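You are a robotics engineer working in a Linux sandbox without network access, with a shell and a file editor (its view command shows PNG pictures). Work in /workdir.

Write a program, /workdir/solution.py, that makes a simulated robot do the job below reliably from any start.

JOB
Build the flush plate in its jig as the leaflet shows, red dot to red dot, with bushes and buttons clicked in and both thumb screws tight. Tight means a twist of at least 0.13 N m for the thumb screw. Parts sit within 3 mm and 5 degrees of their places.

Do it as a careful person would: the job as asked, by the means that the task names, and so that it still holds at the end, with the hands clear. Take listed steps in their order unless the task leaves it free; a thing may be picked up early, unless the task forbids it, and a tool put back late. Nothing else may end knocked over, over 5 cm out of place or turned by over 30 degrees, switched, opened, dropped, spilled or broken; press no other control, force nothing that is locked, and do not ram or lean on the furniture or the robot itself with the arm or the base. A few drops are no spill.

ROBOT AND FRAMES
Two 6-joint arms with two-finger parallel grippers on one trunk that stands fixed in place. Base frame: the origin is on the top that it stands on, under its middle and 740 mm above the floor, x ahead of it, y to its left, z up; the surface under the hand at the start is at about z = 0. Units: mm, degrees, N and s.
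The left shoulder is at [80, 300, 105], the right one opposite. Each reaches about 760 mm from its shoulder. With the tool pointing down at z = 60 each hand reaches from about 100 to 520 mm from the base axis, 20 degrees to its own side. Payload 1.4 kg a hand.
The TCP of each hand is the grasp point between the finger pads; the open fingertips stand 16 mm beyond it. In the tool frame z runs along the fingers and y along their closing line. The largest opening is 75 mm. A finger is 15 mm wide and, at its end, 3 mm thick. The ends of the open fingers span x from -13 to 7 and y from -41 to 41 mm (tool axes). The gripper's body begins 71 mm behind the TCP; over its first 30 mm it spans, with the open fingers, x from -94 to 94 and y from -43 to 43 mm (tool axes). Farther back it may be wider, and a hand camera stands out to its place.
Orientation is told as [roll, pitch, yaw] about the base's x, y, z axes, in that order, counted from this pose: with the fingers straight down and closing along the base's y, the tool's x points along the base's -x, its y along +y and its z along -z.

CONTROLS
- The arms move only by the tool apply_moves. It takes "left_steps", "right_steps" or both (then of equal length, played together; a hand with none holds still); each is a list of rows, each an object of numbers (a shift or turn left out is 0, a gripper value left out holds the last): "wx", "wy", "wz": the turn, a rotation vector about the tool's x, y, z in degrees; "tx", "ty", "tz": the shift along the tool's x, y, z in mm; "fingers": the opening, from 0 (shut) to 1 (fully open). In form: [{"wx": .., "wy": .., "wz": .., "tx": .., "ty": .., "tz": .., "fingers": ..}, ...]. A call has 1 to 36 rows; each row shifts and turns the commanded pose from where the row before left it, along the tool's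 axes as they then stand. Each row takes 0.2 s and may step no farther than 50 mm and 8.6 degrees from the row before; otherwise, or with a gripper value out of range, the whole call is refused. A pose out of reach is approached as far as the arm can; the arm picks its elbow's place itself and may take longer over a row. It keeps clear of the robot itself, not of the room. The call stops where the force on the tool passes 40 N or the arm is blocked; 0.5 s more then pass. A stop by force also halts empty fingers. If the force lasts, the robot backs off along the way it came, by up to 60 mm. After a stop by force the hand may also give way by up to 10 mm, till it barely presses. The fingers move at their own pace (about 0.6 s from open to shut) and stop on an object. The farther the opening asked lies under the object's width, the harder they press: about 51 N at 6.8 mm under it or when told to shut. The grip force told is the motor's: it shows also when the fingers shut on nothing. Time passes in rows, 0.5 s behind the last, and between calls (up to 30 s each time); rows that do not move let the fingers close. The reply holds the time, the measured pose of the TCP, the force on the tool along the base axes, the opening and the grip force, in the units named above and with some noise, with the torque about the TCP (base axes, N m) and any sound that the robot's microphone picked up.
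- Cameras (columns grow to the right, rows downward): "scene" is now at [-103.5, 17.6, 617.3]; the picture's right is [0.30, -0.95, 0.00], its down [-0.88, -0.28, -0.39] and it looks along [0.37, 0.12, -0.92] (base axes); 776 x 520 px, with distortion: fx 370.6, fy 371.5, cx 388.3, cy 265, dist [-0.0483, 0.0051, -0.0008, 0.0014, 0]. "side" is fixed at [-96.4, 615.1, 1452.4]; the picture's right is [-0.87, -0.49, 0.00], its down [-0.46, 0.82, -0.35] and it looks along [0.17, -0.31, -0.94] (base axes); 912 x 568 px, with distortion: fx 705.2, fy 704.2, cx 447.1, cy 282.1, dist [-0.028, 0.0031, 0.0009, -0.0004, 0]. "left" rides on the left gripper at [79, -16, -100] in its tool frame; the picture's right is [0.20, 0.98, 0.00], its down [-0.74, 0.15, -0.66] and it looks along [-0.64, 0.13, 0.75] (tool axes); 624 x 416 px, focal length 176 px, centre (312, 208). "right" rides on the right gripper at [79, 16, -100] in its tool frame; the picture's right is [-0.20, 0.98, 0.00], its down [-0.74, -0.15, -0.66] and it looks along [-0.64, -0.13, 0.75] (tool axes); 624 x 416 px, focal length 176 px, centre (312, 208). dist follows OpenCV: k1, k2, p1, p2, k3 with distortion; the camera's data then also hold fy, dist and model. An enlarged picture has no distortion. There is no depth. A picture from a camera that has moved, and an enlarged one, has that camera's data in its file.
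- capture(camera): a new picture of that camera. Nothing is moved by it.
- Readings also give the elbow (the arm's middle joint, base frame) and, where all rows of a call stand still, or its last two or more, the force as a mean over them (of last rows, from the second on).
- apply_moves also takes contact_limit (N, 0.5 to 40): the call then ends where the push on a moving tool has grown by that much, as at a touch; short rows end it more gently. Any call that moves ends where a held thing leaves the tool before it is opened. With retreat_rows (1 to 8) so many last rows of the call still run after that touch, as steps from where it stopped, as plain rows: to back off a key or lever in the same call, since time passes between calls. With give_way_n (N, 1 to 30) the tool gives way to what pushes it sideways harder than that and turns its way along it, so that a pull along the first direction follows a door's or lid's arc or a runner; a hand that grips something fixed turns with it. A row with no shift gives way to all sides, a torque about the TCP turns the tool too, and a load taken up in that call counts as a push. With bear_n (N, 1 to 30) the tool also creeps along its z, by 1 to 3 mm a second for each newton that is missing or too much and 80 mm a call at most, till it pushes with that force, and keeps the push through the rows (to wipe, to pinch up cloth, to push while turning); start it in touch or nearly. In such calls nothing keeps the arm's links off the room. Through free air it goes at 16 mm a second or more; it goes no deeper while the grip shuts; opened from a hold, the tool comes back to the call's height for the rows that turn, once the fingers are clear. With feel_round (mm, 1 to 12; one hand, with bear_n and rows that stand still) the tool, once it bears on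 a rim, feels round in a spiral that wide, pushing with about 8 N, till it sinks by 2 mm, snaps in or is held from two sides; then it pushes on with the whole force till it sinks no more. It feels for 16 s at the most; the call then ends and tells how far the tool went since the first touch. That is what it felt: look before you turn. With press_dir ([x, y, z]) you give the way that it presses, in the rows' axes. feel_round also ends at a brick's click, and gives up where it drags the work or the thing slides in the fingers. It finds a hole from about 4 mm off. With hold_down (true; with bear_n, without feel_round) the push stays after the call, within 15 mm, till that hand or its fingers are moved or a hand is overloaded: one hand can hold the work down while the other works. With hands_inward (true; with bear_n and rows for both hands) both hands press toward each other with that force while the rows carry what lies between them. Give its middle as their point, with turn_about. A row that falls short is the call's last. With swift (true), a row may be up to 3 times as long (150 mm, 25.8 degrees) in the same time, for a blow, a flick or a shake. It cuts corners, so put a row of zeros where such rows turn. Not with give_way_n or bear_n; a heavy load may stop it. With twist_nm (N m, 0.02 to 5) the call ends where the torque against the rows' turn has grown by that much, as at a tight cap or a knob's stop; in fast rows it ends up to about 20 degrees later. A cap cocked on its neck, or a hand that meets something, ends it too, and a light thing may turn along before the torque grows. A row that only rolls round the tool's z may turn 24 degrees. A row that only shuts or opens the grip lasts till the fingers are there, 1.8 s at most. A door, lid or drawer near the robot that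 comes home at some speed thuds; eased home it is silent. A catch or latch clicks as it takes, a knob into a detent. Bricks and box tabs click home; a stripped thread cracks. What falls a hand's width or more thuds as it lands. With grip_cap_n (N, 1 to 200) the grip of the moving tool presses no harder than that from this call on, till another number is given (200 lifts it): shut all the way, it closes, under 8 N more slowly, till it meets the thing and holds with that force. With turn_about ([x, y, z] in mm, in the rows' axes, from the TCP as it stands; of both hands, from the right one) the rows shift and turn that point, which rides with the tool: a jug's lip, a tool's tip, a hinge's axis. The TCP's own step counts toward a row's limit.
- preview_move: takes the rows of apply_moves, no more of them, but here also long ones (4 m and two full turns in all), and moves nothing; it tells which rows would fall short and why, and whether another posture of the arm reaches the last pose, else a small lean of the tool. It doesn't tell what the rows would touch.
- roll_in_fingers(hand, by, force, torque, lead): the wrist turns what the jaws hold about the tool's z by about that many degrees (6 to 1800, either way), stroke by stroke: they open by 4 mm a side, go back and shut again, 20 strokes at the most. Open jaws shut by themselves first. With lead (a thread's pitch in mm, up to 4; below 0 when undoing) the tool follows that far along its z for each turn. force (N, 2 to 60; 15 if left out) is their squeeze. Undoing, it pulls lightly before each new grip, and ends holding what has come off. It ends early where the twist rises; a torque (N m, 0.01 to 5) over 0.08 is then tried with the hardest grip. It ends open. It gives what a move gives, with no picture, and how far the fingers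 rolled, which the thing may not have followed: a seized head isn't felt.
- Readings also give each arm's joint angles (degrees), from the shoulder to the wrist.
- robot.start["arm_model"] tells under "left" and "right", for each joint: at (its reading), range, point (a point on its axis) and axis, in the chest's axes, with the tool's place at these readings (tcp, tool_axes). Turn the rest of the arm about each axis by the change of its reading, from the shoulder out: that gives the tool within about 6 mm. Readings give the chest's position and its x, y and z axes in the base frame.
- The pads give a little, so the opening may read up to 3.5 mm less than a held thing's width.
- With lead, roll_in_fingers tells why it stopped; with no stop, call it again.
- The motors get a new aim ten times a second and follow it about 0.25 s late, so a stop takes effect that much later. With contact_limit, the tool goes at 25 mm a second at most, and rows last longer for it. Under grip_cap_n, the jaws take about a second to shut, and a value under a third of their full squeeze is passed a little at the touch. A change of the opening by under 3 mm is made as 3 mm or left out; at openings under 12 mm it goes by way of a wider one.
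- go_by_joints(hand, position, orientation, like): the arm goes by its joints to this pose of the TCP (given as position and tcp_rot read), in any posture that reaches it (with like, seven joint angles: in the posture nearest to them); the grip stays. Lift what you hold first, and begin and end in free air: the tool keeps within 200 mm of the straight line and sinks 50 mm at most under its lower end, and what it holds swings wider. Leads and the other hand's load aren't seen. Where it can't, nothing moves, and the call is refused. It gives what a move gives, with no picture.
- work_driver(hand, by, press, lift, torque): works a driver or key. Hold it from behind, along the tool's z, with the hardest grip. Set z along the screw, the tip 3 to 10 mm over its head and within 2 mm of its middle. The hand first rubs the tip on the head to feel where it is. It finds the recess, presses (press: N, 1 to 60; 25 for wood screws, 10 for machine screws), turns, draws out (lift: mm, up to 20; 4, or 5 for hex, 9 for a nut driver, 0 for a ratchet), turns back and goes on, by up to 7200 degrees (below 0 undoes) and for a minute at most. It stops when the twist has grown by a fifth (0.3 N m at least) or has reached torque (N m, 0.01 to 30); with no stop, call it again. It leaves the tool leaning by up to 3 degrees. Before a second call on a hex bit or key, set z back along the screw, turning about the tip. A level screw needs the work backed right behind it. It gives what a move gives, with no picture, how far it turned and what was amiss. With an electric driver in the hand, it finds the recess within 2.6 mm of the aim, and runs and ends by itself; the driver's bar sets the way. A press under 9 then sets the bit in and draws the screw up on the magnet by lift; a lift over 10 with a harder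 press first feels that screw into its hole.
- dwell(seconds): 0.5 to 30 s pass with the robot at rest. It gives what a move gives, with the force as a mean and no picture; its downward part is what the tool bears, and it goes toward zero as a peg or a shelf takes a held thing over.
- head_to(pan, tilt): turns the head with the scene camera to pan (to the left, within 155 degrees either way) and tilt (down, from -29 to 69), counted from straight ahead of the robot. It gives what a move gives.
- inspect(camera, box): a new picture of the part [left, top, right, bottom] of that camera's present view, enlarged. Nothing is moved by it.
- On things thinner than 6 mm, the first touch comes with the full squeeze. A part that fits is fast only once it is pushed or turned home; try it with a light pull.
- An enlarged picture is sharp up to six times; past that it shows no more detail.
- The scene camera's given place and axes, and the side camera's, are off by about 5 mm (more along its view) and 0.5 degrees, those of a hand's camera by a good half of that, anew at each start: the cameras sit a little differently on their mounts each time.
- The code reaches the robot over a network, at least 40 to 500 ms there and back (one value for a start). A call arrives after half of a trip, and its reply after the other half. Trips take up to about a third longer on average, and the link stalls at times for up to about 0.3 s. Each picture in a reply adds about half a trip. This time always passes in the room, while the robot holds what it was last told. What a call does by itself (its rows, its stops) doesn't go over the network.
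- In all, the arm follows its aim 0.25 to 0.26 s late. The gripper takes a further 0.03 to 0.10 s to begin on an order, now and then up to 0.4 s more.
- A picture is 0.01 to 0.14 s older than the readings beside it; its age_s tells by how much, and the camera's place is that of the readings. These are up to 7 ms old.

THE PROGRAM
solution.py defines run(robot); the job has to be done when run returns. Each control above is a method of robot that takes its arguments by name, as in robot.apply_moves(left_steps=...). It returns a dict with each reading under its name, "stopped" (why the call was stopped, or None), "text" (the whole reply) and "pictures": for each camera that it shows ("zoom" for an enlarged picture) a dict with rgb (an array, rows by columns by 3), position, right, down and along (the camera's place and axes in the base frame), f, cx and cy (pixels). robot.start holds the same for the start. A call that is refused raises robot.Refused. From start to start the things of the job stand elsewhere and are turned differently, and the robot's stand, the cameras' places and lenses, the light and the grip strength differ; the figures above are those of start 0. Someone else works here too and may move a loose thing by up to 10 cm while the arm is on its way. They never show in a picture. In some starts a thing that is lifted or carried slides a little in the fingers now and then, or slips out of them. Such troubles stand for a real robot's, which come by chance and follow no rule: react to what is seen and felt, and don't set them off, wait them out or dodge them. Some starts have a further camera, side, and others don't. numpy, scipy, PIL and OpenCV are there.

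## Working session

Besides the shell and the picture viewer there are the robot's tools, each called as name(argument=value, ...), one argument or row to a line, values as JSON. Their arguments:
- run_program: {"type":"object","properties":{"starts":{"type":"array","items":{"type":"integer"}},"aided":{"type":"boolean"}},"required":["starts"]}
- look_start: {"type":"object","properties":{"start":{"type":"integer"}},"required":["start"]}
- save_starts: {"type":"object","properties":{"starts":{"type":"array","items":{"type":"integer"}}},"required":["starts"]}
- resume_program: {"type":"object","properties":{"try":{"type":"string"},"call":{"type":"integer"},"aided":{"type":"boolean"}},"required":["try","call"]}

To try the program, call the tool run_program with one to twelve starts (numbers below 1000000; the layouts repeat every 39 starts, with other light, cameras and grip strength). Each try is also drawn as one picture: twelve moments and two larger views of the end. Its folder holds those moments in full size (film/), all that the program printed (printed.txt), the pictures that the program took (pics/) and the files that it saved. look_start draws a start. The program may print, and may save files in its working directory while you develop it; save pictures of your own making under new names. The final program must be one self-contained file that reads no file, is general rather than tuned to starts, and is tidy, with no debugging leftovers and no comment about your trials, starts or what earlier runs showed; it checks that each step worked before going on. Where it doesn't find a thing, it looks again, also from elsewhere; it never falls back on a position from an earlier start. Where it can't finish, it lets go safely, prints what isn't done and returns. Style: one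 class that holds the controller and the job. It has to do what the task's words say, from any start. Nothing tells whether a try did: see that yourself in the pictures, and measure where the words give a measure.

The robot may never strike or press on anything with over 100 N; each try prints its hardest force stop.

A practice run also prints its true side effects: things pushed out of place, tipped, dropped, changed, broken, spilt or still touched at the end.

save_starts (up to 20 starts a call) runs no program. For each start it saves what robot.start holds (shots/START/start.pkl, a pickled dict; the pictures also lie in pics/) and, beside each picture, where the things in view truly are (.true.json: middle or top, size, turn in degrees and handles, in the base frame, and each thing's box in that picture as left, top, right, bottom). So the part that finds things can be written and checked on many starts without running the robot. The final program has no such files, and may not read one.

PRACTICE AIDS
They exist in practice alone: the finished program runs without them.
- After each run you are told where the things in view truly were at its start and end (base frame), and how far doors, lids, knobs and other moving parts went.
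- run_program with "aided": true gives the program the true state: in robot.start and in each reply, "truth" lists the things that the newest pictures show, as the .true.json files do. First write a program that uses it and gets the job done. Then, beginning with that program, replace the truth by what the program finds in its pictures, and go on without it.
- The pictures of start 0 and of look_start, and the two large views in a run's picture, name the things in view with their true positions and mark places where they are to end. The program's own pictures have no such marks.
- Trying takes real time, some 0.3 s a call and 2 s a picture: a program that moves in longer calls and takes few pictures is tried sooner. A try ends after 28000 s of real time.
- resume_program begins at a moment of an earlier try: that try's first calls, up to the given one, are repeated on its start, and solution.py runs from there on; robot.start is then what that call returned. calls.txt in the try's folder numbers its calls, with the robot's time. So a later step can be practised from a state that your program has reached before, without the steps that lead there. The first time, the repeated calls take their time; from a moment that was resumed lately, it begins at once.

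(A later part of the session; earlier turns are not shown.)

run_program(
  starts=[197,217,211,231,228,221,195,199,200,202,205,206],
  aided=true,
)

```text
start 197: the program ran to its end; ended at 1713 s after 1058 calls; force stops 0; side effects: none; picture: runs/043_start197/film.png
truly, at the start (base frame, mm): back frame middle [197.0, 56.0, 16.0], turned -61.0 degrees; face plate middle [540.0, 4.0, 7.0], turned -4.0 degrees; blue push rod middle [423.0, -614.0, 5.0], turned -12.0 degrees; rocker middle [173.0, -773.0, 5.0], turned 22.0 degrees; green push rod middle [407.0, -695.0, 5.0], turned 98.0 degrees; rocker middle [170.0, -606.0, 5.0], turned 22.0 degrees; spring middle [289.0, -540.0, 45.0], turned -90.0 degrees; spring middle [289.0, -580.0, 45.0], turned -90.0 degrees; spring middle [289.0, -620.0, 45.0], turned -90.0 degrees; spring middle [289.0, -660.0, 45.0], turned -90.0 degrees; guide bush middle [138.0, -345.0, 9.0], turned -171.0 degrees; thumb screw middle [350.0, -497.0, 11.0], turned -29.0 degrees; large button middle [39.0, -510.0, 8.0], turned 50.0 degrees; guide bush middle [405.0, -785.0, 9.0], turned -113.0 degrees; thumb screw middle [310.0, -796.0, 11.0], turned 6.0 degrees; small button middle [523.0, -704.0, 8.0], turned 173.0 degrees
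truly, at the end (base frame, mm): back frame middle [294.0, -321.0, 34.0], turned -90.0 degrees; face plate middle [294.0, -321.0, 41.0], turned -90.0 degrees; blue push rod middle [294.0, -259.0, 24.0], turned -7.0 degrees; rocker middle [294.0, -249.0, 46.0], turned 90.0 degrees; green push rod middle [294.0, -383.0, 24.0], turned -25.0 degrees; rocker middle [294.0, -393.0, 46.0], turned -89.0 degrees; spring middle [276.0, -307.0, 37.0], turned -33.0 degrees; spring middle [312.0, -307.0, 37.0], turned -60.0 degrees; spring middle [277.0, -361.0, 37.0], turned -77.0 degrees; spring middle [313.0, -361.0, 37.0], turned -2.0 degrees; guide bush middle [294.0, -259.0, 23.0], turned -172.0 degrees; thumb screw middle [294.0, -207.0, 45.0], turned -166.0 degrees; large button middle [294.0, -278.0, 48.0], turned 90.0 degrees; guide bush middle [294.0, -383.0, 23.0], turned 81.0 degrees; thumb screw middle [294.0, -435.0, 45.0], turned 165.0 degrees; small button middle [294.0, -381.0, 48.0], turned -90.0 degrees
The flush plate is built.
cpu 179 calls 1058

start 217: the program ran to its end; ended at 1326 s after 932 calls; force stops 0; side effects: none; picture: runs/043_start217/film.png
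truly, at the start (base frame, mm): back frame middle [425.0, 435.0, 16.0], turned 2.0 degrees; face plate middle [714.0, 393.0, 7.0], turned -117.0 degrees; blue push rod middle [36.0, -131.0, 5.0], turned 76.0 degrees; rocker middle [432.0, -49.0, 5.0], turned 83.0 degrees; green push rod middle [101.0, 52.0, 5.0], turned -165.0 degrees; rocker middle [169.0, 150.0, 5.0], turned -11.0 degrees; spring middle [247.0, 50.0, 45.0], turned -135.0 degrees; spring middle [218.0, 22.0, 45.0], turned -135.0 degrees; spring middle [190.0, -6.0, 45.0], turned -135.0 degrees; spring middle [162.0, -35.0, 45.0], turned -135.0 degrees; guide bush middle [282.0, -32.0, 9.0], turned 30.0 degrees; thumb screw middle [263.0, 102.0, 15.0], turned 105.0 degrees; large button middle [586.0, 119.0, 8.0], turned 36.0 degrees; guide bush middle [246.0, 247.0, 9.0], turned -140.0 degrees; thumb screw middle [288.0, 24.0, 11.0], turned 52.0 degrees; small button middle [162.0, -159.0, 8.0], turned 151.0 degrees
truly, at the end (base frame, mm): back frame middle [406.0, 201.0, 34.0], turned -135.0 degrees; face plate middle [406.0, 200.0, 41.0], turned -135.0 degrees; blue push rod middle [450.0, 245.0, 24.0], turned 56.0 degrees; rocker middle [356.0, 150.0, 46.0], turned -135.0 degrees; green push rod middle [362.0, 157.0, 24.0], turned -39.0 degrees; rocker middle [457.0, 253.0, 46.0], turned 45.0 degrees; spring middle [404.0, 223.0, 37.0], turned -88.0 degrees; spring middle [429.0, 198.0, 37.0], turned -101.0 degrees; spring middle [365.0, 185.0, 37.0], turned -85.0 degrees; spring middle [391.0, 160.0, 37.0], turned -101.0 degrees; guide bush middle [363.0, 157.0, 23.0], turned 176.0 degrees; thumb screw middle [326.0, 120.0, 45.0], turned 96.0 degrees; large button middle [437.0, 232.0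, 48.0], turned 45.0 degrees; guide bush middle [450.0, 245.0, 23.0], turned 179.0 degrees; thumb screw middle [487.0, 282.0, 45.0], turned 115.0 degrees; small button middle [364.0, 159.0, 48.0], turned -135.0 degrees
The flush plate is built.
cpu 106 calls 932

start 211: the program ran to its end; ended at 1178 s after 804 calls; force stops 1, the hardest at 40 N; side effects: none; picture: runs/043_start211/film.png
truly, at the start (base frame, mm): back frame middle [159.0, 690.0, 16.0], turned -117.0 degrees; face plate middle [393.0, 603.0, 7.0], turned 98.0 degrees; blue push rod middle [623.0, -20.0, 6.0], turned -99.0 degrees; rocker middle [538.0, 14.0, 5.0], turned 26.0 degrees; green push rod middle [436.0, -233.0, 5.0], turned -140.0 degrees; rocker middle [82.0, -121.0, 5.0], turned 135.0 degrees; spring middle [304.0, 55.0, 45.0], turned -90.0 degrees; spring middle [304.0, 15.0, 45.0], turned -90.0 degrees; spring middle [304.0, -25.0, 45.0], turned -90.0 degrees; spring middle [304.0, -65.0, 45.0], turned -90.0 degrees; guide bush middle [161.0, 52.0, 9.0], turned -19.0 degrees; thumb screw middle [505.0, 46.0, 11.0], turned -126.0 degrees; large button middle [463.0, 332.0, 8.0], turned 106.0 degrees; guide bush middle [126.0, -222.0, 9.0], turned 115.0 degrees; thumb screw middle [379.0, 7.0, 11.0], turned 77.0 degrees; small button middle [393.0, -96.0, 8.0], turned -96.0 degrees
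truly, at the end (base frame, mm): back frame middle [295.0, 280.0, 34.0], turned -90.0 degrees; face plate middle [295.0, 279.0, 41.0], turned -90.0 degrees; blue push rod middle [294.0, 341.0, 24.0], turned -169.0 degrees; rocker middle [295.0, 208.0, 46.0], turned -90.0 degrees; green push rod middle [295.0, 217.0, 24.0], turned 11.0 degrees; rocker middle [294.0, 352.0, 46.0], turned 90.0 degrees; spring middle [277.0, 293.0, 37.0], turned -87.0 degrees; spring middle [313.0, 293.0, 37.0], turned -91.0 degrees; spring middle [277.0, 239.0, 37.0], turned -89.0 degrees; spring middle [313.0, 239.0, 37.0], turned 0.0 degrees; guide bush middle [295.0, 342.0, 23.0], turned -113.0 degrees; thumb screw middle [296.0, 166.0, 45.0], turned -151.0 degrees; large button middle [295.0, 323.0, 48.0], turned 91.0 degrees; guide bush middle [295.0, 218.0, 23.0], turned -84.0 degrees; thumb screw middle [294.0, 394.0, 45.0], turned 133.0 degrees; small button middle [295.0, 220.0, 48.0], turned -89.0 degrees
The flush plate is built.
cpu 81 calls 804

start 231: the program ran to its end; ended at 1283 s after 827 calls; force stops 0; side effects: none; picture: runs/043_start231/film.png
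truly, at the start (base frame, mm): back frame middle [121.0, 532.0, 16.0], turned 22.0 degrees; face plate middle [410.0, 339.0, 7.0], turned -89.0 degrees; blue push rod middle [152.0, -269.0, 5.0], turned 107.0 degrees; rocker middle [123.0, -26.0, 5.0], turned 177.0 degrees; green push rod middle [288.0, -303.0, 5.0], turned 134.0 degrees; rocker middle [446.0, -184.0, 5.0], turned -90.0 degrees; spring middle [239.0, 10.0, 45.0], turned -90.0 degrees; spring middle [239.0, -30.0, 45.0], turned -90.0 degrees; spring middle [239.0, -70.0, 45.0], turned -90.0 degrees; spring middle [239.0, -110.0, 45.0], turned -90.0 degrees; guide bush middle [372.0, -156.0, 9.0], turned 167.0 degrees; thumb screw middle [255.0, -231.0, 11.0], turned -176.0 degrees; large button middle [62.0, 120.0, 8.0], turned -11.0 degrees; guide bush middle [117.0, -141.0, 9.0], turned -5.0 degrees; thumb screw middle [452.0, -124.0, 11.0], turned -22.0 degrees; small button middle [404.0, -5.0, 8.0], turned -82.0 degrees
truly, at the end (base frame, mm): back frame middle [245.0, 230.0, 34.0], turned -90.0 degrees; face plate middle [245.0, 230.0, 41.0], turned -90.0 degrees; blue push rod middle [244.0, 292.0, 24.0], turned 105.0 degrees; rocker middle [244.0, 302.0, 46.0], turned 90.0 degrees; green push rod middle [245.0, 168.0, 24.0], turned -166.0 degrees; rocker middle [245.0, 158.0, 46.0], turned -90.0 degrees; spring middle [227.0, 243.0, 37.0], turned -91.0 degrees; spring middle [263.0, 244.0, 37.0], turned -77.0 degrees; spring middle [227.0, 189.0, 37.0], turned -42.0 degrees; spring middle [263.0, 189.0, 37.0], turned -73.0 degrees; guide bush middle [245.0, 168.0, 23.0], turned -163.0 degrees; thumb screw middle [245.0, 116.0, 45.0], turned -75.0 degrees; large button middle [245.0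, 273.0, 48.0], turned 91.0 degrees; guide bush middle [245.0, 292.0, 23.0], turned -99.0 degrees; thumb screw middle [244.0, 344.0, 45.0], turned 96.0 degrees; small button middle [245.0, 170.0, 48.0], turned -90.0 degrees
The flush plate is built.
cpu 109 calls 827

start 228: the program ran to its end; ended at 1227 s after 807 calls; force stops 0; side effects: none; picture: runs/043_start228/film.png
truly, at the start (base frame, mm): back frame middle [110.0, 565.0, 16.0], turned 107.0 degrees; face plate middle [411.0, 648.0, 7.0], turned 68.0 degrees; blue push rod middle [158.0, 172.0, 5.0], turned 83.0 degrees; rocker middle [412.0, 46.0, 5.0], turned 14.0 degrees; green push rod middle [209.0, 207.0, 15.0], turned 162.0 degrees; rocker middle [502.0, 41.0, 5.0], turned 80.0 degrees; spring middle [289.0, 60.0, 45.0], turned -90.0 degrees; spring middle [289.0, 20.0, 45.0], turned -90.0 degrees; spring middle [289.0, -20.0, 45.0], turned -90.0 degrees; spring middle [289.0, -60.0, 45.0], turned -90.0 degrees; guide bush middle [109.0, 47.0, 9.0], turned 145.0 degrees; thumb screw middle [531.0, -8.0, 11.0], turned 153.0 degrees; large button middle [457.0, 229.0, 8.0], turned -134.0 degrees; guide bush middle [395.0, -86.0, 9.0], turned -18.0 degrees; thumb screw middle [318.0, -194.0, 11.0], turned -125.0 degrees; small button middle [407.0, -174.0, 8.0], turned 79.0 degrees
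truly, at the end (base frame, mm): back frame middle [295.0, 279.0, 34.0], turned -90.0 degrees; face plate middle [296.0, 279.0, 41.0], turned -90.0 degrees; blue push rod middle [295.0, 341.0, 24.0], turned 129.0 degrees; rocker middle [295.0, 351.0, 46.0], turned 90.0 degrees; green push rod middle [295.0, 217.0, 24.0], turned 18.0 degrees; rocker middle [295.0, 207.0, 46.0], turned -91.0 degrees; spring middle [278.0, 293.0, 37.0], turned -59.0 degrees; spring middle [313.0, 293.0, 37.0], turned -78.0 degrees; spring middle [277.0, 239.0, 37.0], turned -91.0 degrees; spring middle [313.0, 239.0, 37.0], turned 1.0 degrees; guide bush middle [295.0, 341.0, 23.0], turned 118.0 degrees; thumb screw middle [295.0, 393.0, 45.0], turned -162.0 degrees; large button middle [295.0, 322.0, 48.0], turned -90.0 degrees; guide bush middle [295.0, 217.0, 23.0], turned -20.0 degrees; thumb screw middle [295.0, 165.0, 45.0], turned 147.0 degrees; small button middle [295.0, 219.0, 48.0], turned 90.0 degrees
The flush plate is built.
cpu 79 calls 807

start 221: the program ran to its end; ended at 1315 s after 958 calls; force stops 0; side effects: none; picture: runs/043_start221/film.png
truly, at the start (base frame, mm): back frame middle [163.0, -16.0, 16.0], turned -96.0 degrees; face plate middle [430.0, -13.0, 7.0], turned -77.0 degrees; blue push rod middle [50.0, -478.0, 5.0], turned 18.0 degrees; rocker middle [79.0, -725.0, 5.0], turned 41.0 degrees; green push rod middle [122.0, -491.0, 5.0], turned -72.0 degrees; rocker middle [367.0, -631.0, 5.0], turned -63.0 degrees; spring middle [289.0, -540.0, 45.0], turned -90.0 degrees; spring middle [289.0, -580.0, 45.0], turned -90.0 degrees; spring middle [289.0, -620.0, 45.0], turned -90.0 degrees; spring middle [289.0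, -660.0, 45.0], turned -90.0 degrees; guide bush middle [473.0, -527.0, 9.0], turned 118.0 degrees; thumb screw middle [141.0, -402.0, 11.0], turned 170.0 degrees; large button middle [438.0, -244.0, 8.0], turned -157.0 degrees; guide bush middle [593.0, -742.0, 9.0], turned 60.0 degrees; thumb screw middle [337.0, -514.0, 11.0], turned -124.0 degrees; small button middle [476.0, -659.0, 8.0], turned 46.0 degrees
truly, at the end (base frame, mm): back frame middle [295.0, -321.0, 34.0], turned -90.0 degrees; face plate middle [295.0, -321.0, 41.0], turned -90.0 degrees; blue push rod middle [294.0, -259.0, 24.0], turned 31.0 degrees; green push rod middle [295.0, -383.0, 24.0], turned 46.0 degrees; rocker middle [295.0, -393.0, 46.0], turned -90.0 degrees; spring middle [276.0, -307.0, 37.0], turned -59.0 degrees; spring middle [312.0, -307.0, 37.0], turned -77.0 degrees; spring middle [277.0, -361.0, 37.0], turned -91.0 degrees; spring middle [314.0, -360.0, 37.0], turned -12.0 degrees; guide bush middle [295.0, -259.0, 23.0], turned 86.0 degrees; thumb screw middle [295.0, -435.0, 45.0], turned 121.0 degrees; large button middle [295.0, -278.0, 48.0], turned -90.0 degrees; guide bush middle [295.0, -383.0, 23.0], turned -177.0 degrees; thumb screw middle [295.0, -207.0, 45.0], turned 128.0 degrees; small button middle [295.0, -381.0, 48.0], turned 90.0 degrees; parts board middle [264.0, -641.0, 20.0], turned -90.0 degrees
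The flush plate is built.
cpu 133 calls 958

start 195: the program ran to its end; ended at 1329 s after 652 calls; force stops 0; side effects: none; picture: runs/043_start195/film.png
truly, at the start (base frame, mm): back frame middle [219.0, 504.0, 16.0], turned 118.0 degrees; face plate middle [494.0, 569.0, 7.0], turned 56.0 degrees; blue push rod middle [393.0, -145.0, 5.0], turned 85.0 degrees; rocker middle [54.0, -149.0, 5.0], turned -70.0 degrees; green push rod middle [213.0, -129.0, 21.0], turned 71.0 degrees; rocker middle [574.0, -177.0, 5.0], turned 170.0 degrees; spring middle [289.0, -40.0, 45.0], turned -90.0 degrees; spring middle [289.0, -80.0, 45.0], turned -90.0 degrees; spring middle [289.0, -120.0, 45.0], turned -90.0 degrees; spring middle [289.0, -160.0, 45.0], turned -90.0 degrees; guide bush middle [422.0, 271.0, 9.0], turned -48.0 degrees; thumb screw middle [169.0, -257.0, 11.0], turned 120.0 degrees; large button middle [467.0, 41.0, 8.0], turned -93.0 degrees; guide bush middle [356.0, -215.0, 9.0], turned 65.0 degrees; thumb screw middle [211.0, -327.0, 11.0], turned 93.0 degrees; small button middle [450.0, -74.0, 8.0], turned 94.0 degrees
truly, at the end (base frame, mm): back frame middle [295.0, 180.0, 34.0], turned -90.0 degrees; face plate middle [494.0, 569.0, 7.0], turned 56.0 degrees; blue push rod middle [295.0, 242.0, 24.0], turned 160.0 degrees; rocker middle [54.0, -149.0, 5.0], turned -70.0 degrees; green push rod middle [295.0, 117.0, 24.0], turned -139.0 degrees; rocker middle [294.0, 252.0, 46.0], turned 90.0 degrees; spring middle [295.0, -39.0, 45.0], turned -87.0 degrees; spring middle [297.0, -79.0, 45.0], turned -87.0 degrees; spring middle [299.0, -119.0, 45.0], turned -87.0 degrees; spring middle [301.0, -158.0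, 45.0], turned -87.0 degrees; guide bush middle [295.0, 242.0, 23.0], turned -34.0 degrees; thumb screw middle [169.0, -257.0, 11.0], turned 120.0 degrees; large button middle [467.0, 41.0, 8.0], turned -93.0 degrees; guide bush middle [295.0, 118.0, 23.0], turned 71.0 degrees; thumb screw middle [211.0, -327.0, 11.0], turned 93.0 degrees; small button middle [450.0, -74.0, 8.0], turned 94.0 degrees
KeyError('too many setbacks')
cpu 356 calls 652

start 199: the program ran to its end; ended at 1221 s after 819 calls; force stops 0; side effects: none; picture: runs/043_start199/film.png
truly, at the start (base frame, mm): back frame middle [184.0, 561.0, 16.0], turned -24.0 degrees; face plate middle [412.0, 595.0, 7.0], turned 84.0 degrees; blue push rod middle [195.0, 150.0, 5.0], turned 38.0 degrees; rocker middle [72.0, -125.0, 5.0], turned 6.0 degrees; green push rod middle [439.0, 214.0, 5.0], turned -57.0 degrees; rocker middle [483.0, -82.0, 5.0], turned 152.0 degrees; spring middle [300.0, 14.0, 45.0], turned -97.0 degrees; spring middle [295.0, -25.0, 45.0], turned -97.0 degrees; spring middle [290.0, -65.0, 45.0], turned -97.0 degrees; spring middle [285.0, -105.0, 45.0], turned -97.0 degrees; guide bush middle [392.0, 127.0, 9.0], turned -135.0 degrees; thumb screw middle [182.0, -198.0, 11.0], turned 173.0 degrees; large button middle [437.0, 313.0, 8.0], turned -9.0 degrees; guide bush middle [486.0, 178.0, 9.0], turned -97.0 degrees; thumb screw middle [434.0, -63.0, 11.0], turned 114.0 degrees; small button middle [413.0, 38.0, 8.0], turned -31.0 degrees
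truly, at the end (base frame, mm): back frame middle [295.0, 280.0, 34.0], turned -90.0 degrees; face plate middle [295.0, 280.0, 41.0], turned -90.0 degrees; blue push rod middle [296.0, 342.0, 24.0], turned 133.0 degrees; rocker middle [296.0, 352.0, 46.0], turned 90.0 degrees; green push rod middle [295.0, 218.0, 24.0], turned 79.0 degrees; rocker middle [295.0, 208.0, 46.0], turned -91.0 degrees; spring middle [278.0, 294.0, 37.0], turned -75.0 degrees; spring middle [313.0, 294.0, 37.0], turned -14.0 degrees; spring middle [277.0, 240.0, 37.0], turned -105.0 degrees; spring middle [313.0, 240.0, 37.0], turned -1.0 degrees; guide bush middle [295.0, 342.0, 23.0], turned 162.0 degrees; thumb screw middle [296.0, 166.0, 45.0], turned -121.0 degrees; large button middle [295.0, 323.0, 48.0], turned 90.0 degrees; guide bush middle [296.0, 218.0, 23.0], turned 95.0 degrees; thumb screw middle [295.0, 394.0, 45.0], turned 151.0 degrees; small button middle [296.0, 220.0, 48.0], turned -91.0 degrees
The flush plate is built.
cpu 91 calls 819

start 200: the program ran to its end; ended at 1339 s after 849 calls; force stops 0; side effects: none; picture: runs/043_start200/film.png
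truly, at the start (base frame, mm): back frame middle [104.0, 550.0, 16.0], turned 18.0 degrees; face plate middle [344.0, 708.0, 7.0], turned -86.0 degrees; blue push rod middle [322.0, 52.0, 5.0], turned 46.0 degrees; rocker middle [491.0, 82.0, 5.0], turned -31.0 degrees; green push rod middle [305.0, -59.0, 5.0], turned -102.0 degrees; rocker middle [163.0, -231.0, 5.0], turned 120.0 degrees; spring middle [255.0, 94.0, 45.0], turned -87.0 degrees; spring middle [257.0, 54.0, 45.0], turned -87.0 degrees; spring middle [259.0, 14.0, 45.0], turned -87.0 degrees; spring middle [261.0, -26.0, 45.0], turned -87.0 degrees; guide bush middle [421.0, 396.0, 9.0], turned -9.0 degrees; thumb screw middle [390.0, 60.0, 11.0], turned 40.0 degrees; large button middle [372.0, 126.0, 8.0], turned -2.0 degrees; guide bush middle [378.0, 310.0, 9.0], turned -77.0 degrees; thumb screw middle [305.0, -189.0, 11.0], turned -160.0 degrees; small button middle [21.0, 115.0, 8.0], turned -155.0 degrees
truly, at the end (base frame, mm): back frame middle [245.0, 330.0, 34.0], turned -90.0 degrees; face plate middle [246.0, 329.0, 41.0], turned -90.0 degrees; blue push rod middle [245.0, 391.0, 24.0], turned 169.0 degrees; rocker middle [245.0, 401.0, 46.0], turned 90.0 degrees; green push rod middle [245.0, 267.0, 24.0], turned -80.0 degrees; rocker middle [245.0, 258.0, 46.0], turned -91.0 degrees; spring middle [227.0, 343.0, 37.0], turned -78.0 degrees; spring middle [264.0, 343.0, 37.0], turned -77.0 degrees; spring middle [227.0, 289.0, 37.0], turned -49.0 degrees; spring middle [263.0, 289.0, 37.0], turned -77.0 degrees; guide bush middle [246.0, 268.0, 23.0], turned 162.0 degrees; thumb screw middle [245.0, 444.0, 45.0], turned 120.0 degrees; large button middle [245.0, 373.0, 48.0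], turned 90.0 degrees; thumb screw middle [246.0, 216.0, 45.0], turned -143.0 degrees; small button middle [246.0, 270.0, 48.0], turned -90.0 degrees; parts board middle [236.0, -7.0, 20.0], turned -87.0 degrees
The flush plate is built.
cpu 78 calls 849

start 202: the program ran to its end; ended at 1508 s after 824 calls; force stops 0; side effects: none; picture: runs/043_start202/film.png
truly, at the start (base frame, mm): back frame middle [119.0, 602.0, 16.0], turned 3.0 degrees; face plate middle [383.0, 668.0, 7.0], turned -92.0 degrees; blue push rod middle [441.0, 220.0, 5.0], turned -115.0 degrees; rocker middle [228.0, -229.0, 5.0], turned 109.0 degrees; green push rod middle [472.0, -160.0, 5.0], turned 9.0 degrees; rocker middle [386.0, 140.0, 5.0], turned -119.0 degrees; spring middle [239.0, 110.0, 45.0], turned -90.0 degrees; spring middle [239.0, 70.0, 45.0], turned -90.0 degrees; spring middle [239.0, 30.0, 45.0], turned -90.0 degrees; spring middle [239.0, -10.0, 45.0], turned -90.0 degrees; guide bush middle [28.0, 107.0, 9.0], turned 166.0 degrees; thumb screw middle [317.0, -89.0, 11.0], turned 29.0 degrees; large button middle [403.0, 343.0, 8.0], turned -101.0 degrees; guide bush middle [135.0, -7.0, 9.0], turned -6.0 degrees; thumb screw middle [132.0, 125.0, 11.0], turned -24.0 degrees; small button middle [397.0, 50.0, 8.0], turned -50.0 degrees
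truly, at the end (base frame, mm): back frame middle [245.0, 330.0, 34.0], turned -90.0 degrees; face plate middle [246.0, 331.0, 41.0], turned -90.0 degrees; blue push rod middle [245.0, 393.0, 24.0], turned -168.0 degrees; rocker middle [245.0, 258.0, 46.0], turned -90.0 degrees; green push rod middle [245.0, 268.0, 24.0], turned -10.0 degrees; rocker middle [245.0, 402.0, 46.0], turned 91.0 degrees; spring middle [227.0, 344.0, 37.0], turned -88.0 degrees; spring middle [263.0, 344.0, 37.0], turned -29.0 degrees; spring middle [227.0, 290.0, 37.0], turned -30.0 degrees; spring middle [263.0, 290.0, 37.0], turned -49.0 degrees; guide bush middle [245.0, 268.0, 23.0], turned -150.0 degrees; thumb screw middle [245.0, 216.0, 45.0], turned -142.0 degrees; large button middle [245.0, 373.0, 48.0], turned -90.0 degrees; guide bush middle [245.0, 392.0, 23.0], turned -97.0 degrees; thumb screw middle [245.0, 444.0, 45.0], turned 70.0 degrees; small button middle [245.0, 270.0, 48.0], turned -90.0 degrees
The flush plate is built.
cpu 96 calls 824

start 205: the program ran to its end; ended at 1248 s after 899 calls; force stops 0; side effects: none; picture: runs/043_start205/film.png
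truly, at the start (base frame, mm): back frame middle [183.0, 501.0, 16.0], turned 42.0 degrees; face plate middle [439.0, 566.0, 7.0], turned -112.0 degrees; blue push rod middle [541.0, -83.0, 6.0], turned -178.0 degrees; rocker middle [394.0, -38.0, 5.0], turned 61.0 degrees; green push rod middle [389.0, 169.0, 5.0], turned 134.0 degrees; rocker middle [390.0, 33.0, 5.0], turned -86.0 degrees; spring middle [312.0, 59.0, 45.0], turned -91.0 degrees; spring middle [311.0, 19.0, 45.0], turned -91.0 degrees; spring middle [310.0, -21.0, 45.0], turned -91.0 degrees; spring middle [310.0, -61.0, 45.0], turned -91.0 degrees; guide bush middle [74.0, 31.0, 9.0], turned -47.0 degrees; thumb screw middle [442.0, 15.0, 11.0], turned 93.0 degrees; large button middle [485.0, 189.0, 8.0], turned 173.0 degrees; guide bush middle [171.0, 238.0, 9.0], turned -11.0 degrees; thumb screw middle [471.0, -92.0, 11.0], turned 138.0 degrees; small button middle [347.0, -241.0, 8.0], turned 157.0 degrees
truly, at the end (base frame, mm): back frame middle [295.0, 280.0, 34.0], turned -90.0 degrees; face plate middle [295.0, 280.0, 41.0], turned -90.0 degrees; blue push rod middle [295.0, 342.0, 24.0], turned 179.0 degrees; rocker middle [295.0, 208.0, 46.0], turned -90.0 degrees; green push rod middle [295.0, 218.0, 24.0], turned 47.0 degrees; rocker middle [295.0, 352.0, 46.0], turned 91.0 degrees; spring middle [277.0, 294.0, 37.0], turned -77.0 degrees; spring middle [312.0, 294.0, 37.0], turned -76.0 degrees; spring middle [277.0, 240.0, 37.0], turned -79.0 degrees; spring middle [313.0, 240.0, 37.0], turned -2.0 degrees; guide bush middle [295.0, 218.0, 23.0], turned -15.0 degrees; thumb screw middle [296.0, 166.0, 45.0], turned 114.0 degrees; large button middle [295.0, 323.0, 48.0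], turned -89.0 degrees; guide bush middle [295.0, 342.0, 23.0], turned -126.0 degrees; thumb screw middle [294.0, 394.0, 45.0], turned -103.0 degrees; small button middle [295.0, 220.0, 48.0], turned -90.0 degrees
The bush sits in its place and has been pressed hard, but no click was heard.
The flush plate is built.
cpu 80 calls 899

start 206: the program ran to its end; ended at 1439 s after 896 calls; force stops 0; side effects: none; picture: runs/043_start206/film.png
truly, at the start (base frame, mm): back frame middle [196.0, 522.0, 16.0], turned -126.0 degrees; face plate middle [484.0, 537.0, 7.0], turned -178.0 degrees; blue push rod middle [621.0, -81.0, 5.0], turned -25.0 degrees; rocker middle [501.0, -62.0, 5.0], turned 156.0 degrees; green push rod middle [443.0, 18.0, 5.0], turned 97.0 degrees; rocker middle [355.0, -294.0, 5.0], turned -3.0 degrees; spring middle [272.0, -43.0, 45.0], turned -88.0 degrees; spring middle [274.0, -82.0, 45.0], turned -88.0 degrees; spring middle [276.0, -122.0, 45.0], turned -88.0 degrees; spring middle [277.0, -162.0, 45.0], turned -88.0 degrees; guide bush middle [189.0, -303.0, 9.0], turned 38.0 degrees; thumb screw middle [364.0, -216.0, 11.0], turned -59.0 degrees; large button middle [400.0, -90.0, 8.0], turned 92.0 degrees; guide bush middle [67.0, 83.0, 9.0], turned 14.0 degrees; thumb screw middle [332.0, -59.0, 11.0], turned -178.0 degrees; small button middle [432.0, 254.0, 8.0], turned -134.0 degrees
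truly, at the end (base frame, mm): back frame middle [295.0, 180.0, 34.0], turned -90.0 degrees; face plate middle [295.0, 180.0, 41.0], turned -90.0 degrees; blue push rod middle [294.0, 242.0, 24.0], turned 132.0 degrees; rocker middle [294.0, 252.0, 46.0], turned 89.0 degrees; green push rod middle [294.0, 118.0, 24.0], turned 45.0 degrees; rocker middle [294.0, 108.0, 46.0], turned -91.0 degrees; spring middle [277.0, 195.0, 37.0], turned -90.0 degrees; spring middle [313.0, 194.0, 37.0], turned -87.0 degrees; spring middle [277.0, 140.0, 37.0], turned -14.0 degrees; spring middle [313.0, 140.0, 37.0], turned 1.0 degrees; guide bush middle [294.0, 118.0, 23.0], turned 9.0 degrees; thumb screw middle [294.0, 66.0, 45.0], turned -58.0 degrees; large button middle [295.0, 223.0, 48.0], turned 90.0 degrees; guide bush middle [295.0, 242.0, 23.0], turned -105.0 degrees; thumb screw middle [295.0, 294.0, 45.0], turned 96.0 degrees; small button middle [294.0, 120.0, 48.0], turned 90.0 degrees
The flush plate is built.
cpu 77 calls 896
```

```bash
cd /workdir/runs; grep -E "STEP|SETBACK|DONE|SHOVE|PLAN" 043_start195/log.txt | cut -c1-220 | tail -50; echo; for s in 197 217 211 231 228 221 199 200 202 205 206; do echo == $s; grep -E "SETBACK|SHOVED|SLID" 043_start$s/log.txt | cut -c1-200 | head -8; done
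```

```text
[ 115  177.2] PLAN bush [ 357.4 -213.6    8. ] tilt 0.6 yaw 9.0 right cost 1.3 rise 6 w 18 q [ 16.  11. 115.  49.  13.  67.] tilt 14 
[ 169  261.5] DONE fit bush True [-0.2  0.   0.2] tilt 0.3 yaw 0.9
[ 169  261.5] STEP fit blue rod
[ 169  261.5] PLAN blue rod [ 402.  -145.1    7. ] tilt 80.8 yaw -6.7 right cost 9.0 rise 6 w 14 q [ 22.  31.  90.  58.   0. -28.] tilt 2 via [190.  -31.6   7. ] tilt 80.0 yaw 90.0
[ 188  293.5] PLAN blue rod [190.  -31.6   7. ] tilt 80.0 yaw 90.0 left cost 4.2 rise 6 w 14 q [-62.   0. 137.   4. -19. -21.] tilt 43 
[ 217  337.2] DONE fit blue rod True [-0.4  0.1  0.3] tilt 1.7 yaw 4.1
[ 217  337.2] STEP fit green rod
[ 217  337.2] SHOVE green rod [ 225.4 -133.4   22.1] tilt 56.5 yaw 155.5 right cost 9.5 q [ 38. -23. 158.  22.  26. -79.] tilt 35 [167.9 -84.6  25.6] -> [188.7 -96.6  25.6]
[ 232  396.8] SHOVED None
[ 241  412.5] PLAN green rod [ 223.5 -126.1   38.8] tilt 179.3 yaw -176.4 right cost 10.2 rise 6 w 6 q [ 88.  10. 130.  62. -39.  58.] tilt 44 via [130.   -1.6   7. ] tilt 80.0 yaw 90.0
[ 252  440.5] SETBACK put in a green rod : the fingers have not got hold of the green rod
[ 257  444.7] STEP fit green rod
[ 257  444.7] SETBACK put in a green rod : no grasp takes the green rod to its place
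[ 262  479.8] STEP fit green rod
[ 262  479.8] PLAN green rod [ 223.4 -126.6   38.9] tilt 179.1 yaw -178.4 right cost 10.8 rise 6 w 6 q [  73.   -3.  127.   68.  -44. -107.] tilt 46 via [ 344.2 -302.7    7. ] tilt 80.0 yaw 60.0
[ 274  508.4] SETBACK put in a green rod : the fingers have not got hold of the green rod
[ 278  512.6] STEP fit green rod
[ 287  527.9] SHOVE green rod [ 233.5 -131.    21.8] tilt 31.8 yaw 155.5 right cost 8.9 q [ 45. -34. 166.   9.  15. -82.] tilt 40 [176.7 -79.5  18.8] -> [197.5 -91.5  18.8]
[ 301  582.1] SHOVED [ 219.9 -123.6   36.9] tilt 84.9 yaw -15.1
[ 301  582.1] PLAN green rod [ 219.9 -123.6   36.9] tilt 84.9 yaw -15.1 right cost 9.0 rise 6 w 14 q [ 43.  -4. 125.  57.  -4. -58.] tilt 5 via [160.  -91.6   7. ] tilt 80.0 yaw 90.0
[ 306  590.8] PLAN green rod [ 225.6 -125.1   38.8] tilt 178.6 yaw -178.5 right cost 10.1 rise 6 w 6 q [ 66. -34. 149.  33. -31. -41.] tilt 44 via [ 335.8 -317.3    7. ] tilt 80.0 yaw -120.0
[ 316  615.5] SETBACK put in a green rod : the fingers have not got hold of the green rod
[ 320  619.6] STEP fit green rod
[ 329  635.1] SHOVE green rod [ 237.2 -133.5   22.1] tilt 58.1 yaw 156.0 right cost 9.8 q [ 85.  27. 121.  72. -48. -48.] tilt 60 [ 192.4 -147.1   18.7] -> [ 212.1 -160.8   18.7]
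[ 333  669.6] SHOVED None
[ 342  687.3] SHOVE green rod [ 237.3 -133.8   21.8] tilt 58.2 yaw 154.5 right cost 9.8 q [ 85.  27. 122.  72. -48. -48.] tilt 60 [ 192.5 -147.5   18.7] -> [ 212.2 -161.2   18.7]
[ 346  722.8] SHOVED None
[ 366  758.5] PLAN green rod [ 223.9 -127.7   38.8] tilt 178.6 yaw 176.8 left cost 10.6 rise 6 w 6 q [-58.  36.  77.  58. -44. -76.] tilt 44 via [344.2 402.7   7. ] tilt 80.0 yaw -60.0
[ 405  839.9] SHOVE green rod [ 230.8 -102.6   15.7] tilt 37.5 yaw 51.1 right cost 7.8 q [ 76.  31. 104.  78. -12.  50.] tilt 36 [ 195.1 -100.2   19.2] -> [ 212.2 -117.1   19.2]
[ 419  894.3] SHOVED [ 223.7 -128.7   23.4] tilt 4.5 yaw 57.7
[ 419  894.3] SHOVE green rod [ 223.7 -128.7   23.4] tilt 4.5 yaw 57.7 left cost 5.7 q [-83.  50.  72.  49.  51. -78.] tilt 52 [ 277.9 -144.8   47.4] -> [248.1 -34.8  47.4]
[ 424  927.1] SHOVED None
[ 472 1020.2] PLAN green rod [ 223.9 -127.6   38.8] tilt 178.0 yaw 179.4 left cost 10.9 rise 6 w 6 q [-60.  26.  94.  35. -37. -52.] tilt 43 via [344.2 402.7   7. ] tilt 80.0 yaw -60.0
[ 486 1052.2] PLAN green rod [ 223.9 -127.6   38.8] tilt 178.2 yaw 175.4 right cost 11.0 rise 6 w 14 q [ 93.  -4. 148.  43. -46.  79.] tilt 47 via [190.  -31.6   7. ] tilt 80.0 yaw 90.0
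[ 498 1079.2] SETBACK put in a green rod : the green rod does not sit in the fingers as it should
[ 511 1102.2] STEP fit green rod
[ 511 1102.2] PLAN green rod [137.3  24.2   7. ] tilt 80.0 yaw 30.0 right cost 7.3 rise 6 w 14 q [ 74.  22. 102.  55.  -1. -44.] tilt 3 via [190.  -31.6   7. ] tilt 80.0 yaw 90.0
[ 515 1109.4] PLAN green rod [203.9  81.7   7. ] tilt 81.6 yaw 53.5 left cost 10.5 rise 14 w 6 q [-72.  12. 117.  54.   7. -55.] tilt 9 via [335.8 387.3   7. ] tilt 80.0 yaw 120.0
[ 534 1149.5] PLAN green rod [335.8 387.3   7. ] tilt 80.0 yaw 120.0 left cost 5.5 rise 6 w 14 q [ 45.  19. 123.  50. -33.  72.] tilt 35 
[ 559 1187.5] DONE fit green rod True [ 0.5 -0.3  0.1] tilt 0.8 yaw -2.2
[ 559 1187.5] STEP fit rocker
[ 559 1187.5] PLAN rocker [ 561.7 -172.7    4.5] tilt 3.6 yaw 169.2 right cost 8.7 rise 6 w 12 q [ 15.  54.  49.  60. -11. -24.] tilt 21 via [144.2 -10.    4.4] tilt 0.0 yaw 0.0
[ 581 1228.7] PLAN rocker [144.2 -10.    4.4] tilt 0.0 yaw 0.0 left cost 1.2 rise 6 w 12 q [-68.  20. 107.  56.  -8.  68.] tilt 8 
[ 615 1282.0] DONE fit rocker True [1.4 0.4 0.3] tilt 1.5 yaw -0.0
[ 615 1282.0] STEP fit rocker
[ 615 1282.0] PLAN rocker [  60.1 -162.1    4.4] tilt 1.4 yaw -69.3 right cost 9.7 rise 6 w 38 q [ 99. -26. 146.  56. -16. -78.] tilt 16 
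[ 632 1307.5] SETBACK put in a rocker : something holds the right hand back
[ 636 1311.5] STEP fit rocker
[ 636 1311.5] PLAN rocker [  60.2 -162.3    4.4] tilt 2.1 yaw -69.5 right cost 11.3 rise 6 w 38 q [100. -26. 146.  57. -16. -79.] tilt 17 
[ 652 1329.1] SETBACK put in a rocker : something holds the right hand back

== 197
[ 610  847.8] SETBACK put in a screw : no grasp takes the screw to its place
== 217
[ 429  496.4] SHOVED None
[ 460  545.6] SHOVED [631.3 445.7   0.1] tilt 0.2 yaw -118.2
[ 822 1205.2] SLID large button 0.60 chi 9 -> 0.79
== 211
[ 281  338.1] SLID rocker 0.54 chi 0 -> 0.68
== 231
[ 176  206.8] SETBACK put in a blue rod : something holds the right hand back
[ 186  227.0] SHOVED [ 159.8 -265.8    7. ] tilt 80.8 yaw 18.6
[ 191  240.9] SHOVED [ 159.7 -266.     7. ] tilt 80.8 yaw 18.5
[ 205  277.4] SHOVED [ 119.4 -163.7    7. ] tilt 80.7 yaw 45.5
[ 358  487.7] SLID spring 0.67 chi 8 -> 0.75
[ 387  520.5] SLID spring 0.68 chi 1 -> 0.80
[ 527  690.0] SHOVED [ 267.7 -230.5   11.1] tilt 90.0 yaw 3.0
== 228
[ 234  290.9] SLID rocker 0.75 chi 1 -> 0.84
[ 259  320.5] SLID rocker 0.67 chi 25 -> 0.87
== 221
[ 159  186.1] SETBACK put in a bush : something holds the right hand back
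[ 182  227.2] SHOVED [ 465.5 -757.8    8. ] tilt 1.1 yaw -1.0
[ 456  543.5] SLID spring 0.61 chi 2 -> 0.72
[ 897 1260.6] SHOVED [ 427.6 -590.3   -0.2] tilt 0.3 yaw 40.1
== 199
== 200
[  85  119.6] SLID bush 0.58 chi 6 -> 0.72
[ 421  574.5] SLID spring 0.63 chi 3 -> 0.73
[ 759 1231.9] SETBACK put in a large button : stopped in row 5 (left hand): the held thing left the tool; the commanded pose is now the measured one
== 202
[ 283  463.9] SLID rocker 0.62 chi 0 -> 0.72
== 205
[ 333  370.1] SLID rocker 0.72 chi 5 -> 0.92
[ 418  459.9] SLID spring 0.64 chi 1 -> 0.74
[ 442  487.3] SLID spring 0.65 chi 2 -> 0.73
== 206
[ 328  464.9] SLID rocker 0.79 chi 2 -> 0.93
[ 459  632.2] SLID spring 0.62 chi 13 -> 0.71
```

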